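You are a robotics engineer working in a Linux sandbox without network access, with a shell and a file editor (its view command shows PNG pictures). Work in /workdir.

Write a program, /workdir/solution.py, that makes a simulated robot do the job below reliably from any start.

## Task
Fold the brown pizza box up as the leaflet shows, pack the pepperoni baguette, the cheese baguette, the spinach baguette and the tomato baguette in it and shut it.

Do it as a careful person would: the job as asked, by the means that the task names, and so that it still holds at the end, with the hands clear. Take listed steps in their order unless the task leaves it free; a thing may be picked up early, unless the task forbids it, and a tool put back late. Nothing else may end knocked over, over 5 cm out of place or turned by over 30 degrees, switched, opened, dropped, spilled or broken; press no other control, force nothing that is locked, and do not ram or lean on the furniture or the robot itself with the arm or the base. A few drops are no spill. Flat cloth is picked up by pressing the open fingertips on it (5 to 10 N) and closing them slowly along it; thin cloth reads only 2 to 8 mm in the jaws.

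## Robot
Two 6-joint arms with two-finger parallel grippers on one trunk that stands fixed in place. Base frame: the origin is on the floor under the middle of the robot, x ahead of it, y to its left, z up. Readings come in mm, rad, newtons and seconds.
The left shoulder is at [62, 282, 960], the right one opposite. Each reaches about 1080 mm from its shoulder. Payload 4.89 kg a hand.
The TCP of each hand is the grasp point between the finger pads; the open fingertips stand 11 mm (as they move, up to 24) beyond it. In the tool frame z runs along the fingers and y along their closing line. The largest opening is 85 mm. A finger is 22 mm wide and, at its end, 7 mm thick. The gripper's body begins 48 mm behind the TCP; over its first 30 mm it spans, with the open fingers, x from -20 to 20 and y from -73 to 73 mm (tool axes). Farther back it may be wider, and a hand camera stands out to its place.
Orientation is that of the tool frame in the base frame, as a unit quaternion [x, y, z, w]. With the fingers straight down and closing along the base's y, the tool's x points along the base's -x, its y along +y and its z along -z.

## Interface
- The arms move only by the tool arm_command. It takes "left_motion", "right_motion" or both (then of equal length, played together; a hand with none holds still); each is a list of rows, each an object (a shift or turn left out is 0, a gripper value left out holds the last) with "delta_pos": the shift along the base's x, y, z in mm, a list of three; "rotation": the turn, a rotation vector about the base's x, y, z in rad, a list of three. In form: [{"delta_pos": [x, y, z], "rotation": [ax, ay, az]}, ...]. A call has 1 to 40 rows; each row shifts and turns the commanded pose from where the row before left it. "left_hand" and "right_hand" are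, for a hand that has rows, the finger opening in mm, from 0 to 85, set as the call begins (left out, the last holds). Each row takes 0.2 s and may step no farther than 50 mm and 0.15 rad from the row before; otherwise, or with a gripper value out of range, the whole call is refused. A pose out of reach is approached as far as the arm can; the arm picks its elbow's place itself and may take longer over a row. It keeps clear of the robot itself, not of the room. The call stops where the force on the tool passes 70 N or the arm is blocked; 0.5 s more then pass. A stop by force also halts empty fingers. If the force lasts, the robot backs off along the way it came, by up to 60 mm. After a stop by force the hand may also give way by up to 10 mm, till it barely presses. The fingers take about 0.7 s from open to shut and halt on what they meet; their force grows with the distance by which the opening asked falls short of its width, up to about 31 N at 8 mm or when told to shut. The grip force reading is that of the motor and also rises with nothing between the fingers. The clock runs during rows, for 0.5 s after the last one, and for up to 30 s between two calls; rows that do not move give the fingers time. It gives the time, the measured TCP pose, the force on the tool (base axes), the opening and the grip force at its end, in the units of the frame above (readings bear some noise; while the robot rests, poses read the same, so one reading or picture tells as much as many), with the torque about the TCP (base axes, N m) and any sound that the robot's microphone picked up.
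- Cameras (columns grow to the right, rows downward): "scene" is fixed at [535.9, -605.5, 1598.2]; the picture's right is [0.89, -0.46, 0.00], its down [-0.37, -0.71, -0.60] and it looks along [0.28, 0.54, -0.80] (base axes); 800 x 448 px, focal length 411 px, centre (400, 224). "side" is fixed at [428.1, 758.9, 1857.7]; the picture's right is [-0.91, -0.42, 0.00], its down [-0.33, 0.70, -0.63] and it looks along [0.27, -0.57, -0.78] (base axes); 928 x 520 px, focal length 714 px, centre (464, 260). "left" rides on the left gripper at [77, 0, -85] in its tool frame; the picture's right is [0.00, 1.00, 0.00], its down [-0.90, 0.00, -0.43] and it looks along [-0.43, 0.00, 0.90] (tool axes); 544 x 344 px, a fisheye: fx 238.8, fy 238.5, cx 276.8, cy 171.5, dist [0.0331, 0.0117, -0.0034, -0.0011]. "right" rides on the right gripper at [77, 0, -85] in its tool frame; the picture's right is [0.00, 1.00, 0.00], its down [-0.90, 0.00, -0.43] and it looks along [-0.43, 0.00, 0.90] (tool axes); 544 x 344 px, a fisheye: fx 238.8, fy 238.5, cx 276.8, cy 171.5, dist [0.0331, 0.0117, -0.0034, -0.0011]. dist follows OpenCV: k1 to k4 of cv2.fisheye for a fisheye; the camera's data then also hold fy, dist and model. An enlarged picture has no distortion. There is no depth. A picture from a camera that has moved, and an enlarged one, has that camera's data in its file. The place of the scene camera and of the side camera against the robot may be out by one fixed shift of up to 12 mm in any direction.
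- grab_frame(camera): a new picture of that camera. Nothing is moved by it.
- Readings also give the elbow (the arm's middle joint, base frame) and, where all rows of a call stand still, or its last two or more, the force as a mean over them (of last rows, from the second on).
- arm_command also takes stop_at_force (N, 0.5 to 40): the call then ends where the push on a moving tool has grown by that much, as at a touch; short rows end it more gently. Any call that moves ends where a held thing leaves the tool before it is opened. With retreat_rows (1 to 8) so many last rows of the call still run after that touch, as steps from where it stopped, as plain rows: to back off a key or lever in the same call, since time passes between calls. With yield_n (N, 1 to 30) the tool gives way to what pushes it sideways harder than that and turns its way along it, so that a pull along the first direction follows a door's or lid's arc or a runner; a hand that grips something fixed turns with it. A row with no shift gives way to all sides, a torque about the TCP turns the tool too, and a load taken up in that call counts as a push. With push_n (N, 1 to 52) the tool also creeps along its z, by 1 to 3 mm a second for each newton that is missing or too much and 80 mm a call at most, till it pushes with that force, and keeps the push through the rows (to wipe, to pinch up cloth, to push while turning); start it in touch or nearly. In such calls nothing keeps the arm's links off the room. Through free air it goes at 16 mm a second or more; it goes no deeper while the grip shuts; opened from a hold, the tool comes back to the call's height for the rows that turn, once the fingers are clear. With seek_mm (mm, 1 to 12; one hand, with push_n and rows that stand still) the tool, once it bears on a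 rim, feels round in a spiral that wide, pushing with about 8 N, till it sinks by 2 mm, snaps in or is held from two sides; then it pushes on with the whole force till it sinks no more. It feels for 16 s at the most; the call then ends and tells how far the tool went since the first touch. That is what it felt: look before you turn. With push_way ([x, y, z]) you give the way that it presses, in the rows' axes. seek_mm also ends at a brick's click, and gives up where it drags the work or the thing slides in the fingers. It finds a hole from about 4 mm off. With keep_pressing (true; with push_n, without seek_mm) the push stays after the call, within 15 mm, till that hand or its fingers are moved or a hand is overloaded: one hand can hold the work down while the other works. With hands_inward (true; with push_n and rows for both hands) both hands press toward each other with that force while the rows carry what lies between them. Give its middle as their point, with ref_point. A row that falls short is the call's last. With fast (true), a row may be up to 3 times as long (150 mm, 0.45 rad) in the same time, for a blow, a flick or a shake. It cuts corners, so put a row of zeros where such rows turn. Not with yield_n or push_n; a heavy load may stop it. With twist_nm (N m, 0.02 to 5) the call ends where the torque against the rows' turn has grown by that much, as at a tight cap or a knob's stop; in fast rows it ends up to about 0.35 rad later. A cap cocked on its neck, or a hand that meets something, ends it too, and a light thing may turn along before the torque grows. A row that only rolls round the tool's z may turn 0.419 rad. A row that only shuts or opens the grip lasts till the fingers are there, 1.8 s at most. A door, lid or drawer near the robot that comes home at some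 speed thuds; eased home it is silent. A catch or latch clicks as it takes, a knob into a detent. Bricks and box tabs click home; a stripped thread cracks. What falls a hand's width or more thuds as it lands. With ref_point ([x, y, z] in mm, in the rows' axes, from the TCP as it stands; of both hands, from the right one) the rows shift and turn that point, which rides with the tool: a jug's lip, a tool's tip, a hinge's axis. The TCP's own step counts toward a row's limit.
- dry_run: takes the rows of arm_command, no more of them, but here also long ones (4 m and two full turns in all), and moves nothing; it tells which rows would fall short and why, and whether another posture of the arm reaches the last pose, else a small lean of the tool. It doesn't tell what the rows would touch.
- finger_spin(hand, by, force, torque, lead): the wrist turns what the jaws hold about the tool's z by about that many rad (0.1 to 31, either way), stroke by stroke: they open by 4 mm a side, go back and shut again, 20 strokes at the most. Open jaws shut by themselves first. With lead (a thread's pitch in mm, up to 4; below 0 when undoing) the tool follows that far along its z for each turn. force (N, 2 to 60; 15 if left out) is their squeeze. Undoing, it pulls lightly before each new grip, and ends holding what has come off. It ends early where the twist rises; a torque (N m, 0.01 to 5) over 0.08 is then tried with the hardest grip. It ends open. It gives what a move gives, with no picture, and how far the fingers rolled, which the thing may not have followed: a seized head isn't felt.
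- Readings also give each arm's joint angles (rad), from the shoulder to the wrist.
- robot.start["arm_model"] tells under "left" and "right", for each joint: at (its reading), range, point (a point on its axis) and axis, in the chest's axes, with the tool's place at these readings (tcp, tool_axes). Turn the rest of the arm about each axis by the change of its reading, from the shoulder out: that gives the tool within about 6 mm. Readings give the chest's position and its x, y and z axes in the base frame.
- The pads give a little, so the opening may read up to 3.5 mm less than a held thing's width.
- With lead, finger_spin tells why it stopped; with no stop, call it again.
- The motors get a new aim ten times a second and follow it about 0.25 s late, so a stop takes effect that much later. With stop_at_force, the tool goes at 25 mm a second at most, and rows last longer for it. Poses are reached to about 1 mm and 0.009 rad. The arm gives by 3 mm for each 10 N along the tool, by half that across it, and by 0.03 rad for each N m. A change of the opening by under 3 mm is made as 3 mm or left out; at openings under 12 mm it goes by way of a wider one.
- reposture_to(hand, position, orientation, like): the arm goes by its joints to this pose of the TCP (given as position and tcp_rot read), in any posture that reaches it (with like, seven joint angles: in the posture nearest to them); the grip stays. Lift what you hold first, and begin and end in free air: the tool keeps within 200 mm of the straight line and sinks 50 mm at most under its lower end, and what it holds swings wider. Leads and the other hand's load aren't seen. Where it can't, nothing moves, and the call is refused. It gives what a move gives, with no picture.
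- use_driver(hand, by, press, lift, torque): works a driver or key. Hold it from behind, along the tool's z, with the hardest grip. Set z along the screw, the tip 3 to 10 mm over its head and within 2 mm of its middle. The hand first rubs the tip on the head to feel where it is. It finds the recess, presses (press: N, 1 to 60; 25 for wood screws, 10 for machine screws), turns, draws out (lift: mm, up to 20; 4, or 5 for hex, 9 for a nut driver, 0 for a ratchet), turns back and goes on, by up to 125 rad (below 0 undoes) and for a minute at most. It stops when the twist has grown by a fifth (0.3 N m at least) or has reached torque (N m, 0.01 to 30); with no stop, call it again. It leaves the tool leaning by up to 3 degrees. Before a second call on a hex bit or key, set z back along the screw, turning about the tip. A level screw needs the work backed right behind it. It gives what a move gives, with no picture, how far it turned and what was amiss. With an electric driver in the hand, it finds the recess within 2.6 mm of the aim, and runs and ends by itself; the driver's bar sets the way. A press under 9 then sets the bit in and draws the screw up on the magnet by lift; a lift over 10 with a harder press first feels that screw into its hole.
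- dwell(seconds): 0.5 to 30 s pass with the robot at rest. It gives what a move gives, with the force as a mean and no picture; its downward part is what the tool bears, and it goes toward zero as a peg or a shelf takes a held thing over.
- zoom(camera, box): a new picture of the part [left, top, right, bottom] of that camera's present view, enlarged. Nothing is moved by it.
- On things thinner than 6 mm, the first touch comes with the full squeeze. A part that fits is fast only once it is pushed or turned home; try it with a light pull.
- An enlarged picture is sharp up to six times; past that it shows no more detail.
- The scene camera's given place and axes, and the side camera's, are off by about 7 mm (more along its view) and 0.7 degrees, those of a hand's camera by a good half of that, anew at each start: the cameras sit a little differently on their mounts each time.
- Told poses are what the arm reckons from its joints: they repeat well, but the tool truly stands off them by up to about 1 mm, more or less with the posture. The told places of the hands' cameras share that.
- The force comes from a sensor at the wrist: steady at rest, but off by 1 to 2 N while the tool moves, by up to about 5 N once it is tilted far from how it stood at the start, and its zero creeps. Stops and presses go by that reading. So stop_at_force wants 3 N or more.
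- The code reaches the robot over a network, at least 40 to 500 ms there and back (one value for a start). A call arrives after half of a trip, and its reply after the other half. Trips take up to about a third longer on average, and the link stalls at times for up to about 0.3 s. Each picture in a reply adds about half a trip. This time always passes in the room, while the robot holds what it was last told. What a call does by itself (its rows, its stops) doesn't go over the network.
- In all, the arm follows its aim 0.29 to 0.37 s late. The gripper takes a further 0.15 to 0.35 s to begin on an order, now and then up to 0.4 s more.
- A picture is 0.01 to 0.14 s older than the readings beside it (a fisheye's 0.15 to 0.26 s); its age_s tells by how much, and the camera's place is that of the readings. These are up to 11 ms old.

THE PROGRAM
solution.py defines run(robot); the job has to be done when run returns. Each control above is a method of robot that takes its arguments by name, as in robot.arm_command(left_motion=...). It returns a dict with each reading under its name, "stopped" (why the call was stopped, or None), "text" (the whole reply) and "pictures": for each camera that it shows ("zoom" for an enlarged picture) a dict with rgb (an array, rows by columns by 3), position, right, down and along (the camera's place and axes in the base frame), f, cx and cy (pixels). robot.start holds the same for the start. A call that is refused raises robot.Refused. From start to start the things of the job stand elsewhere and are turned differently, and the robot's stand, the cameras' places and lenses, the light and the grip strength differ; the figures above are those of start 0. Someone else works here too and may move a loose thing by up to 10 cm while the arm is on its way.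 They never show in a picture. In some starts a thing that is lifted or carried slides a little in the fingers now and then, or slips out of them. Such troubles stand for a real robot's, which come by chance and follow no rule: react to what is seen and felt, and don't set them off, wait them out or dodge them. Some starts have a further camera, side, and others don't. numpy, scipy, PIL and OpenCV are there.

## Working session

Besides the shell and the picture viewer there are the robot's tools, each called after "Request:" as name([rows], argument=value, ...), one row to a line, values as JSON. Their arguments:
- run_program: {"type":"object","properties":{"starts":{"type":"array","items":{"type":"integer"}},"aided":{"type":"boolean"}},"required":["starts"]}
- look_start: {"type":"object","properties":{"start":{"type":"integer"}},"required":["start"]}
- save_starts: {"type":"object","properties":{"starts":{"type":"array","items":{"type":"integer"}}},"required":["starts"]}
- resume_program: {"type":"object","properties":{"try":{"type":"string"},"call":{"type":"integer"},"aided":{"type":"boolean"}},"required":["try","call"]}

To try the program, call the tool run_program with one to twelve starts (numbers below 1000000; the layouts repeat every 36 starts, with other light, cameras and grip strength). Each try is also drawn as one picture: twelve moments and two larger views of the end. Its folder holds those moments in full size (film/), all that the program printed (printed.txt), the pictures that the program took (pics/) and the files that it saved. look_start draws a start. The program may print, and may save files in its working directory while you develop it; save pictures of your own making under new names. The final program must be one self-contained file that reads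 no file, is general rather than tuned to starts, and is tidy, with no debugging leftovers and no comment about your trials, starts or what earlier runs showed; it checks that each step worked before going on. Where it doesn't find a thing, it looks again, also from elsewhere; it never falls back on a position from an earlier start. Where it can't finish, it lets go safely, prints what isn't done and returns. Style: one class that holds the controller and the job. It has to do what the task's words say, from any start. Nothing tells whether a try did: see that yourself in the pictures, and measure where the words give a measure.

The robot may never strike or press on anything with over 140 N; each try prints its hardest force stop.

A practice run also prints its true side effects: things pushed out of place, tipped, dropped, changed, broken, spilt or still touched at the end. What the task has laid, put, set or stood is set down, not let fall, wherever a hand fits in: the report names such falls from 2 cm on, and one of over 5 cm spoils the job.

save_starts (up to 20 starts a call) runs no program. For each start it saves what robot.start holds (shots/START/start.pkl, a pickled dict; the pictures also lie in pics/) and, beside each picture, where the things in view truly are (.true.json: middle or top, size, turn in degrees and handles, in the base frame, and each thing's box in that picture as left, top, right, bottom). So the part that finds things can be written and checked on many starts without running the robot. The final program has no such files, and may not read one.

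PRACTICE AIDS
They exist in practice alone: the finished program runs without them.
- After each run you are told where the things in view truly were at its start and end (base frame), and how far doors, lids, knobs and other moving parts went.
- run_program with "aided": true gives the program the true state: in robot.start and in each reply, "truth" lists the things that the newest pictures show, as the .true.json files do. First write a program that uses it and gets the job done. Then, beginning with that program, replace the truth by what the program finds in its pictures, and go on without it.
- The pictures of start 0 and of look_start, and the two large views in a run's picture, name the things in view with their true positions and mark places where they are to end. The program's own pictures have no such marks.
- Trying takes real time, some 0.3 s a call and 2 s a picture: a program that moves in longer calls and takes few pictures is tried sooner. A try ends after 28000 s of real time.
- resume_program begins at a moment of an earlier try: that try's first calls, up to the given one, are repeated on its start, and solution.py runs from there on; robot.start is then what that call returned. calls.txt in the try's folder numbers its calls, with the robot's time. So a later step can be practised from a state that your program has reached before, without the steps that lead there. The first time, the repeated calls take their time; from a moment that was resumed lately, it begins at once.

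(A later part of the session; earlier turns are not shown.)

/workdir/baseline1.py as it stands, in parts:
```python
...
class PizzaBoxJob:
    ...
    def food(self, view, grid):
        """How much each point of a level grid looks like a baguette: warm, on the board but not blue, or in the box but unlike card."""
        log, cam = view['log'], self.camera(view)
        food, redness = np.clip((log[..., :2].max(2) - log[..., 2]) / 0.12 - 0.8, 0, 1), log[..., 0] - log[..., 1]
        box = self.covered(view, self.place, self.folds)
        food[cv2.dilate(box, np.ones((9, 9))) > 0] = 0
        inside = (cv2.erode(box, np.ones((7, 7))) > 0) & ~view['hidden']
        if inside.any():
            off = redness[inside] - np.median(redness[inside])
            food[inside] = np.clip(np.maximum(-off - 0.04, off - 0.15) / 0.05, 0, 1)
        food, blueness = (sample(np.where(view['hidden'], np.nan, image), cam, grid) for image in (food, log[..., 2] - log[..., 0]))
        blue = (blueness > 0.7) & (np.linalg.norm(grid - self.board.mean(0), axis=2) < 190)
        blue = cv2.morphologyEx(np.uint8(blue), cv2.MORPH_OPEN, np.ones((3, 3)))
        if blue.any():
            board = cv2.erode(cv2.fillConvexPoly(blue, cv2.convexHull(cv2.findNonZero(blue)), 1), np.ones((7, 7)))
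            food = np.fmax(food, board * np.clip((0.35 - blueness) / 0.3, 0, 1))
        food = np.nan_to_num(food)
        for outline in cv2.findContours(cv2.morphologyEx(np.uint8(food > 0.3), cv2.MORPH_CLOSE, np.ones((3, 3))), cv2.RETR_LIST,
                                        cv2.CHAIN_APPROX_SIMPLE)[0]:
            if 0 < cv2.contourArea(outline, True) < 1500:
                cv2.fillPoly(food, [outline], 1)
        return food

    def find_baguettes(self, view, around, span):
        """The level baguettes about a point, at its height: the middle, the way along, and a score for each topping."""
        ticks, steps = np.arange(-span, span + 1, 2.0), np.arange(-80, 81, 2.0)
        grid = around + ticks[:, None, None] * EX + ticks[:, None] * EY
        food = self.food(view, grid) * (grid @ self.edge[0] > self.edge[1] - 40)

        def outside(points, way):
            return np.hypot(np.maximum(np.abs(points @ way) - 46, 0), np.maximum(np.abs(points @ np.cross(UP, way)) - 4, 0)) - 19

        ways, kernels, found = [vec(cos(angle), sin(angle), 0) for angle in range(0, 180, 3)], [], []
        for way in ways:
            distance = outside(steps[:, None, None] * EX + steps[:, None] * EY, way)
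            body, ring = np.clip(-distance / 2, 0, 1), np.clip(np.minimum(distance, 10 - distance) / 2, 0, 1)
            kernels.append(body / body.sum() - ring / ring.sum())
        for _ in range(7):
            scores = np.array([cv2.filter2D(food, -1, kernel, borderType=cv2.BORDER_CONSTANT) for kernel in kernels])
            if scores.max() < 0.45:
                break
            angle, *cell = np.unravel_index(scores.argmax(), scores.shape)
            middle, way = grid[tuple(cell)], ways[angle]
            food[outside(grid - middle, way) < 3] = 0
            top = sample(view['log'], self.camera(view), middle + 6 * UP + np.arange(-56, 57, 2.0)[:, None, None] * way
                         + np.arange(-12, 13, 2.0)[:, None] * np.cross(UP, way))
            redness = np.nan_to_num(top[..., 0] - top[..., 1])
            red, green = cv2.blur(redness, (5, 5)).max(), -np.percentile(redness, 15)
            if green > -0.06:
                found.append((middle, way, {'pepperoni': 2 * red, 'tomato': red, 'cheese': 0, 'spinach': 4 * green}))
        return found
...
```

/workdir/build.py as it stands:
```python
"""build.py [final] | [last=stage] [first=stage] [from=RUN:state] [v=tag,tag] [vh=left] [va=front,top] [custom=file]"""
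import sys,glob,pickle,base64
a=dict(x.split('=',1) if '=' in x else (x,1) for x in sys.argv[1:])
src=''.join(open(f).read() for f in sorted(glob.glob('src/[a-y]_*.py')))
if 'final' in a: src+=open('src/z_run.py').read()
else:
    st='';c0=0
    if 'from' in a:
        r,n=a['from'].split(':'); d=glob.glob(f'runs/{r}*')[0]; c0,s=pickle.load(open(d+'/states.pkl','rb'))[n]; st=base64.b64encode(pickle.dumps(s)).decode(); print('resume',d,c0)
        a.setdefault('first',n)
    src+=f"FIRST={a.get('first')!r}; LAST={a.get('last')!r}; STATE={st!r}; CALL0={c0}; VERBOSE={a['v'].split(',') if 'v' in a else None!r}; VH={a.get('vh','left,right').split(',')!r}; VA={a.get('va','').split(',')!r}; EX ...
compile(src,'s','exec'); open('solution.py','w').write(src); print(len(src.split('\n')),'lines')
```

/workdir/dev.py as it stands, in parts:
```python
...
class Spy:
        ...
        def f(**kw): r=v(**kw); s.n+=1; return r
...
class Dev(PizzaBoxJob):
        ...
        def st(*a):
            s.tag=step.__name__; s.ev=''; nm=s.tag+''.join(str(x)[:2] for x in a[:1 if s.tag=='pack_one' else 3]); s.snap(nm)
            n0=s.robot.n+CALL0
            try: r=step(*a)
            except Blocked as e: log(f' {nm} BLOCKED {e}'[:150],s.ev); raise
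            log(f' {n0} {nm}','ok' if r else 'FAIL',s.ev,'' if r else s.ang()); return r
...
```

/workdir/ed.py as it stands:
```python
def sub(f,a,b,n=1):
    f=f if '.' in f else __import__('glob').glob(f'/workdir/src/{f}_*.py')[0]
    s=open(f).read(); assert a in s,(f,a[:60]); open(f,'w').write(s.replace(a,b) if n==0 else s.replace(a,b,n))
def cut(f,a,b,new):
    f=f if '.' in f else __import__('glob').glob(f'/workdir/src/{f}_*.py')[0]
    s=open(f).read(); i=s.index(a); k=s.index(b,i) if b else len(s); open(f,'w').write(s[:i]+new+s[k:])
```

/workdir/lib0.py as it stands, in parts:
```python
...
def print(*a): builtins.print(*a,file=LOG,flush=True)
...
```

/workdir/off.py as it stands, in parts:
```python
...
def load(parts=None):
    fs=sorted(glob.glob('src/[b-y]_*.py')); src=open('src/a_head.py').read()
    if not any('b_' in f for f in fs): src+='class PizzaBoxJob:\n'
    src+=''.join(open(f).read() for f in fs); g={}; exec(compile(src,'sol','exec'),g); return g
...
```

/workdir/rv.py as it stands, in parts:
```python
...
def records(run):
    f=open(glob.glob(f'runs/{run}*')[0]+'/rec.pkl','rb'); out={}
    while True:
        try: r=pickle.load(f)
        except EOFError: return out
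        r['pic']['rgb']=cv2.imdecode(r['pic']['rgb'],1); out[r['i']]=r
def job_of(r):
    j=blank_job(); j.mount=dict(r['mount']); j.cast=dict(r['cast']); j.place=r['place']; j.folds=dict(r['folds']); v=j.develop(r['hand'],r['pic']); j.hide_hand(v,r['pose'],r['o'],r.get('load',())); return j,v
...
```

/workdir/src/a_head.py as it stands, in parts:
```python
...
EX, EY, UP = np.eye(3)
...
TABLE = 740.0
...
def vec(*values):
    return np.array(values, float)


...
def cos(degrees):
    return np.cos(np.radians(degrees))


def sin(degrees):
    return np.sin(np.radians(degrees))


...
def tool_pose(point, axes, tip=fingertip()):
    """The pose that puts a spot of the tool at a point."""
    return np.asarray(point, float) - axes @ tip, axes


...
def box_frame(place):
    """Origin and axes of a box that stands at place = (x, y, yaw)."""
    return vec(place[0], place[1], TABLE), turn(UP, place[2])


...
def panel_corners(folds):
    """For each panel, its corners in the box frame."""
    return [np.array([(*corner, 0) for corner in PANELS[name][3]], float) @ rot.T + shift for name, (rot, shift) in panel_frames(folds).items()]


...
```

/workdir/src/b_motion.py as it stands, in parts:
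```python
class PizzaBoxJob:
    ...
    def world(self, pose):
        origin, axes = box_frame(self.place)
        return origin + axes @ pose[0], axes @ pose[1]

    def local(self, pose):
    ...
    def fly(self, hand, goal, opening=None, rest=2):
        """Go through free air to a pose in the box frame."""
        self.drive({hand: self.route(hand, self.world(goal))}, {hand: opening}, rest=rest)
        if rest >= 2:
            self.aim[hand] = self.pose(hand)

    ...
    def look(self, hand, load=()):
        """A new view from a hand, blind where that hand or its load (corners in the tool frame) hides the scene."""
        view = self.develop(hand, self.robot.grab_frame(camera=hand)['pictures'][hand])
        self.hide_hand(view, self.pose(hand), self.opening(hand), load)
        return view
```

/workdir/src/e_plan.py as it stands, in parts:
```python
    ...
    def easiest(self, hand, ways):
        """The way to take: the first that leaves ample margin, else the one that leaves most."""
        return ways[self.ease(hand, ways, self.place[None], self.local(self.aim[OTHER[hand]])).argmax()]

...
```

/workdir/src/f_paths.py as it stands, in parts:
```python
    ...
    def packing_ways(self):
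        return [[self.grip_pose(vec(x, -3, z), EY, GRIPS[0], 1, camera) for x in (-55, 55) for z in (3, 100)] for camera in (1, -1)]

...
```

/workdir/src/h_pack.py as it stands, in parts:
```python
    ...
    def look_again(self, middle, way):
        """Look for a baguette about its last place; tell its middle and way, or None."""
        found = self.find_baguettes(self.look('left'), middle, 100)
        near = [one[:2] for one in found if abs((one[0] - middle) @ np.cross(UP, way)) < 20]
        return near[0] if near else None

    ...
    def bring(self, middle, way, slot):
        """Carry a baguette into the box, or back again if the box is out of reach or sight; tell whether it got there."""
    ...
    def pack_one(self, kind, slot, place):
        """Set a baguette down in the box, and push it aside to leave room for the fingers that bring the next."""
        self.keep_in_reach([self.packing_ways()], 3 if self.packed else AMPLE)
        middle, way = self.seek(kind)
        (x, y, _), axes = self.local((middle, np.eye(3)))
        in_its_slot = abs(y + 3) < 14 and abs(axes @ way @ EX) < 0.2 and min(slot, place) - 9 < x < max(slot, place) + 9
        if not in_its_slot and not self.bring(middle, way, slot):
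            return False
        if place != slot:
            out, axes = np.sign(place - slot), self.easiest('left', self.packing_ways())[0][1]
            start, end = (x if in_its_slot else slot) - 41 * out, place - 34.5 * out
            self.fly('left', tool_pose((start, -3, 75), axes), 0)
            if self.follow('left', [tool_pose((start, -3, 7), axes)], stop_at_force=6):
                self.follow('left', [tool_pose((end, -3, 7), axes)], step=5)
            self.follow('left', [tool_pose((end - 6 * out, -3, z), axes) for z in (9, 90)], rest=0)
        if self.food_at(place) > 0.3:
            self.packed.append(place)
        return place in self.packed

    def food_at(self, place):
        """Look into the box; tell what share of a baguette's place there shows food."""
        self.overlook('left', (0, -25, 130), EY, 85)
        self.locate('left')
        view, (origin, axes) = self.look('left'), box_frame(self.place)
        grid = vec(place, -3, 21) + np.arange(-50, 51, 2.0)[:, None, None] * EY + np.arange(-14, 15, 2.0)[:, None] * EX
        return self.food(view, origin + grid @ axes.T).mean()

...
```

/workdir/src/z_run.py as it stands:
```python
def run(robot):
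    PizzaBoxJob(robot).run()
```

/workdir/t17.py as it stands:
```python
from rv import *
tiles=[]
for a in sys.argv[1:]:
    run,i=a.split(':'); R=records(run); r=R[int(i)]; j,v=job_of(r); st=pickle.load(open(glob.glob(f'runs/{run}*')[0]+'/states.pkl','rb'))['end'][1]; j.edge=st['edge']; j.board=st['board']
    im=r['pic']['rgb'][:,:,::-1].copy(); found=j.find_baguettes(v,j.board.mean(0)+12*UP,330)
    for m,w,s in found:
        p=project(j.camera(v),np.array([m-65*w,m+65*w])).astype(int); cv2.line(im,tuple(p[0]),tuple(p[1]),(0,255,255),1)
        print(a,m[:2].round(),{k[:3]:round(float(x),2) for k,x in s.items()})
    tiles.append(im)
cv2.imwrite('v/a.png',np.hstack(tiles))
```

View /workdir/v/a.png

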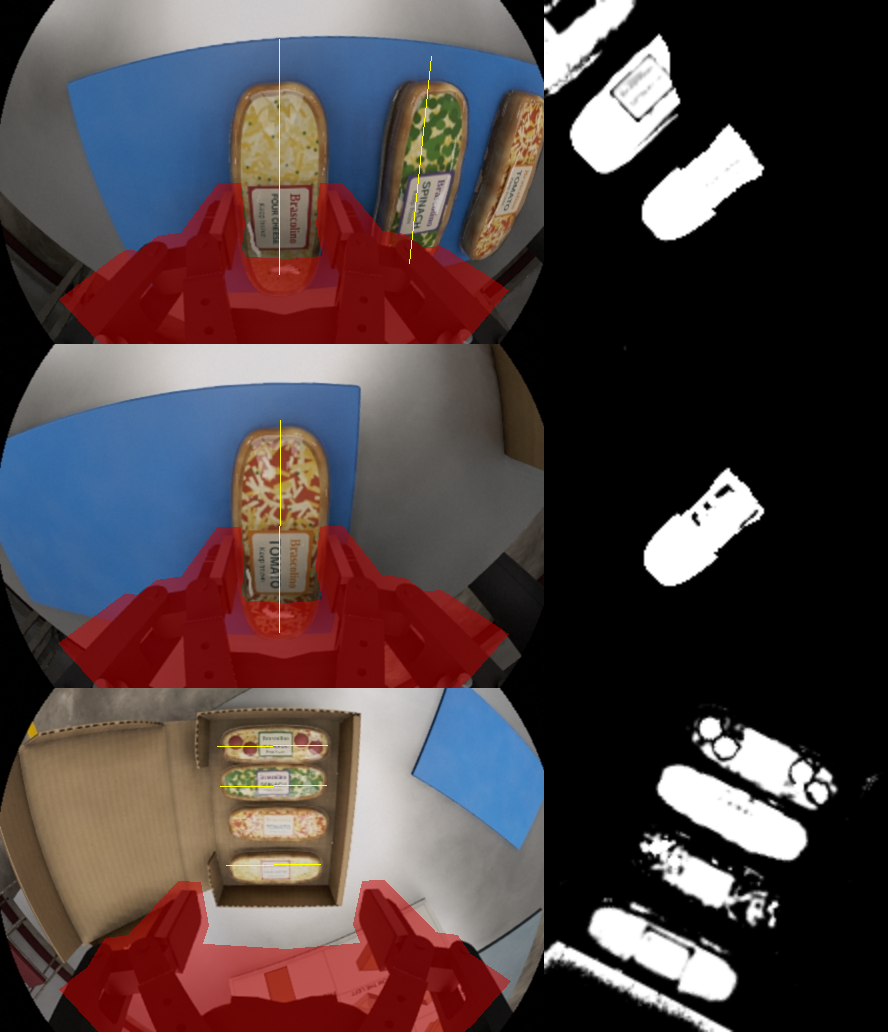

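```bash
cd /workdir && cat off.py | head -20; python - <<'E'
from ed import *
sub('d','''        food = np.nan_to_num(food)
        for outline in cv2.findContours(cv2.morphologyEx(np.uint8(food > 0.3), cv2.MORPH_CLOSE, np.ones((3, 3))), cv2.RETR_LIST,
                                        cv2.CHAIN_APPROX_SIMPLE)[0]:
            if 0 < cv2.contourArea(outline, True) < 1500:
                cv2.fillPoly(food, [outline], 1)
        return food
''','''        unseen, food = np.isnan(food), cv2.morphologyEx(np.nan_to_num(food), cv2.MORPH_CLOSE, np.ones((5, 5)))
        for outline in cv2.findContours(np.uint8(food > 0.3), cv2.RETR_LIST, cv2.CHAIN_APPROX_SIMPLE)[0]:
            if 0 < cv2.contourArea(outline, True) < 1500:
                cv2.fillPoly(food, [outline], 1)
        return np.where(unseen, np.nan, food)
''')
sub('d','''        food = self.food(view, grid) * (grid''','''        food = np.nan_to_num(self.food(view, grid), nan=0.4) * (grid''')
sub('h','''        return self.food(view, origin + grid @ axes.T).mean()''','''        return np.nan_to_num(self.food(view, origin + grid @ axes.T)).mean()''')
E
cat > t22.py <<'E'
from rv import *
import multiprocessing as mp, os
def one(d):
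    run=os.path.basename(d); out=[]
    try: R=records(run); st=list(pickle.load(open(d+'/states.pkl','rb')).values())[-1][1]
    except Exception: return out
    for i,r in R.items():
        if r['tag']!='pack_one' or len(r.get('load',())): continue
        j,v=job_of(r); j.edge=st['edge']; j.board=st['board']
        B={k[:3]:t for k,t in r['T'].items() if k.endswith('baguette')}
        if len(B)<4: continue
        p=r['pose'][0]; h=p[2]-TABLE; inbox=np.linalg.norm(p[:2]-j.place[:2])<120
        kind='box' if inbox else 'grip' if h<45 else 'near' if h<130 else 'far'
        if kind=='box' and r['o']<80: continue
        c=vec(*p[:2],TABLE+20) if kind!='far' else j.board.mean(0)+12*UP
        found=j.find_baguettes(v,c,330 if kind=='far' else 130 if kind=='box' else 100)
        ts=[(k,np.array(t['centre']),t['yaw']) for k,t in B.items()]
        if kind=='box': ts=[t for t in ts if np.linalg.norm(t[1][:2]-j.place[:2])<110]
        elif kind=='far': ts=[t for t in ts if np.linalg.norm(t[1][:2]-j.board.mean(0)[:2])<170]
        else: ts=[min(ts,key=lambda t:np.linalg.norm(t[1][:2]-p[:2]))]
        for k,c,y in ts:
            w=vec(cos(y),sin(y),0); f=[(m-c) for m,_,_ in found if np.linalg.norm((m-c)[:2])<40 and abs((m-c)@np.cross(UP,w))<20]
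            out.append((kind,k,run,i,*((f[0]@w,f[0]@np.cross(UP,w)) if f else (np.nan,np.nan))))
        for m,_,_ in found:
            if min(np.linalg.norm((m-np.array(t['centre']))[:2]) for t in B.values())>40: out.append((kind+'-false','',run,i,0,0))
    return out
if __name__=='__main__':
    rows=sum(mp.Pool(6).map(one,sorted(sum([glob.glob(f'runs/{a}*') for a in sys.argv[1:]],[]))),[])
    for kind in sorted({r[0] for r in rows}):
        for k in sorted({r[1] for r in rows if r[0]==kind}):
            e=np.array([r[4:] for r in rows if r[0]==kind and r[1]==k],float)
            print(kind,k,len(e),'miss',np.isnan(e[:,0]).sum(),'max',np.nanmax(np.abs(e),0).round() if np.isfinite(e).any() else '',[r[2][:3]+r[2][9:]+':'+str(r[3]) for r in rows if r[0]==kind and r[1]==k and (np.isnan(r[4]) or 'false' in kind)][:6])
E
nproc; time python t22.py 073 074 076 08
```

```text
import pickle,glob,time,sys,numpy as np,os
np.set_printoptions(precision=2,suppress=True,linewidth=200)
def load(parts=None):
    fs=sorted(glob.glob('src/[b-y]_*.py')); src=open('src/a_head.py').read()
    if not any('b_' in f for f in fs): src+='class PizzaBoxJob:\n'
    src+=''.join(open(f).read() for f in fs); g={}; exec(compile(src,'sol','exec'),g); return g
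G=load(); globals().update({k:v for k,v in G.items() if not k.startswith('__')})
def blank_job():
    j=PizzaBoxJob.__new__(PizzaBoxJob); j.cast={}; j.mount={h:np.zeros(7) for h in HANDS}; j.folds={}; j.fixed=set(); j.base={'left':vec(60,420,960),'right':vec(60,-420,960)}; return j
def true_place(T):
    L={'right side':(-119,0),'left side':(119,0),'back wall':(0,-86.5),'front wall':(0,86.5)}; P=[(0,0)];Q=[T['brown pizza box']['centre'][:2]]
    for k,v in L.items():
        if k in T: P.append(v); Q.append(T[k]['pivot'][:2])
    if 'lid' in T and abs(T.get('back wall',{'now':9})['now'])<2: P.append((0,-139.7)); Q.append(T['lid']['pivot'][:2])
    if len(P)<3: return np.array([*Q[0],(T['brown pizza box']['yaw'])%360-180])
    P=np.array(P,float);Q=np.array(Q,float); p=P-P.mean(0); q=Q-Q.mean(0)
    a=np.arctan2((p[:,0]*q[:,1]-p[:,1]*q[:,0]).sum(),(p*q).sum()); B=np.array([[np.cos(a),-np.sin(a)],[np.sin(a),np.cos(a)]])
    return np.array([*(Q.mean(0)-B@P.mean(0)),np.degrees(a)])
2
box che 53 miss 0 max [ 6. 10.] []
box pep 73 miss 0 max [7. 4.] []
box spi 35 miss 0 max [4. 4.] []
box tom 17 miss 0 max [2. 4.] []
far che 23 miss 0 max [2. 2.] []
far pep 10 miss 0 max [2. 4.] []
far spi 40 miss 0 max [2. 2.] []
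far tom 50 miss 0 max [1. 4.] []
far-false  3 miss 0 max [0. 0.] ['08411:24', '08411:27', '0856:34']
grip che 6 miss 0 max [28.  2.] []
grip pep 4 miss 0 max [4. 1.] []
grip spi 2 miss 0 max [2. 0.] []
grip tom 2 miss 0 max [3. 1.] []
near che 13 miss 0 max [5. 2.] []
near pep 11 miss 0 max [2. 1.] []
near spi 9 miss 0 max [2. 2.] []
near tom 10 miss 0 max [1. 3.] []
real	0m58.163s
user	1m45.308s
sys	0m2.685s
```

```bash
cd /workdir && python - <<'E'
import sys; sys.argv=['x']
from t22 import *
for d in ('runs/084_start11','runs/085_start6'):
    print([(r[0],r[1],r[3],round(r[4])) for r in one(d) if r[0]=='grip'])
E
sed -i "s/'rb'))\['end'\]\[1\]/'rb')); st=list(st.values())[-1][1]/" t17.py; python t17.py 084:24 085:34
```

```text
[('grip', 'pep', 3, 2), ('grip', 'pep', 9, 2), ('grip', 'che', 15, -3), ('grip', 'che', 20, -28)]
[('grip', 'pep', 3, -4), ('grip', 'che', 9, -3), ('grip', 'che', 12, -2), ('grip', 'che', 18, -3), ('grip', 'spi', 24, -2), ('grip', 'tom', 30, -3)]
084:24 [843. 163.] {'pep': -0.04, 'tom': -0.02, 'che': 0.0, 'spi': 0.81}
084:24 [919. 177.] {'pep': 0.62, 'tom': 0.31, 'che': 0.0, 'spi': 0.02}
084:24 [ 859. -157.] {'pep': 0.75, 'tom': 0.37, 'che': 0.0, 'spi': -0.0}
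084:24 [691. -91.] {'pep': 1.09, 'tom': 0.55, 'che': 0.0, 'spi': 0.21}
085:34 [1061.  -18.] {'pep': 0.33, 'tom': 0.17, 'che': 0.0, 'spi': 0.16}
```

View /workdir/v/a.png

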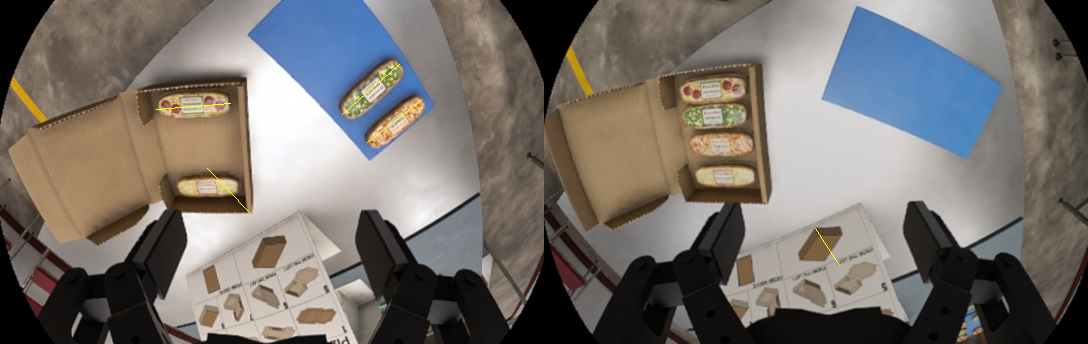

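```bash
cd /workdir && python - <<'E'
from ed import *
sub('d','''        ways, kernels, found = [vec''','''        base = self.world((panel_corners({})[0].T, np.eye(3)))
        ways, kernels, found = [vec''') if 0 else None
sub('d','''            if green > -0.06:
''','''            if green > -0.06 and np.abs(middle - around).max() < span - 60 and cv2.pointPolygonTest(area, tuple(middle[:2]), True) > -110:
''')
sub('d','''        ways, kernels, found = [vec''','''        origin, axes = box_frame(self.place)
        area = cv2.convexHull(np.float32([*self.board, *(origin + panel_corners({})[0] @ axes.T)])[:, :2].copy())
        ways, kernels, found = [vec''')
sub('h',"self.find_baguettes(self.look('left'), middle, 100)","self.find_baguettes(self.look('left'), middle, 130)")
E
sed -i "s/130 if kind=='box' else 100/200 if kind=='box' else 130/" t22.py; python t22.py 076 08
```

```text
box che 53 miss 0 max [ 6. 10.] []
box pep 73 miss 0 max [7. 4.] []
box spi 35 miss 0 max [4. 4.] []
box tom 17 miss 0 max [2. 4.] []
far che 23 miss 0 max [2. 2.] []
far pep 10 miss 0 max [2. 4.] []
far spi 40 miss 0 max [2. 2.] []
far tom 50 miss 0 max [1. 4.] []
grip che 6 miss 0 max [28.  2.] []
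grip pep 4 miss 0 max [4. 1.] []
grip spi 2 miss 0 max [2. 0.] []
grip tom 2 miss 0 max [3. 1.] []
near che 13 miss 0 max [5. 2.] []
near pep 11 miss 0 max [2. 1.] []
near spi 9 miss 0 max [2. 2.] []
near tom 10 miss 0 max [1. 3.] []
```

```bash
cd /workdir && python - <<'E'
from ed import *
cut('h','''        in_its_slot = abs(y + 3)''','''            self.fly('left', tool_pose((start''','''        slack = 22 if place == slot else 9
        in_its_slot = abs(y + 3) < 14 and abs(axes @ way @ EX) < 0.2 and min(slot, place) - slack < x < max(slot, place) + slack
        if not in_its_slot and not self.bring(middle, way, slot):
            return False
        if place != slot:
            out, axes = np.sign(place - slot), self.easiest('left', self.packing_ways())[0][1]
            start, end = (x if in_its_slot else slot) - 41 * out, place - 34.5 * out
''')
sub('h','''        if self.food_at(place) > 0.3:
''','''        if self.food_at(x if in_its_slot and place == slot else place) > 0.3:
''')
E
python build.py; cat an.sh
```

```text
1561 lines
# anomalies only
n=$(ls runs | tail -1 | cut -c1-3); for r in runs/${1:-$n}*; do echo "== $r lock:$(awk '/heard: click/{c=$1} / lock_front ok/{print c-$1-12}' $r/log.txt | tr '\n' ' ') plans:$(grep -c -- '->' $r/log.txt)"; sed 's/  */ /g; s/\[ /[/g; s/\. / /g; s/\.\]/]/g' $r/log.txt | grep -v ' ok \| done t=\|heard: click, click\|plan .* m=\(1[5-9]\|[2-9][0-9]\) ' | cut -c1-${W:-190}; done
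```

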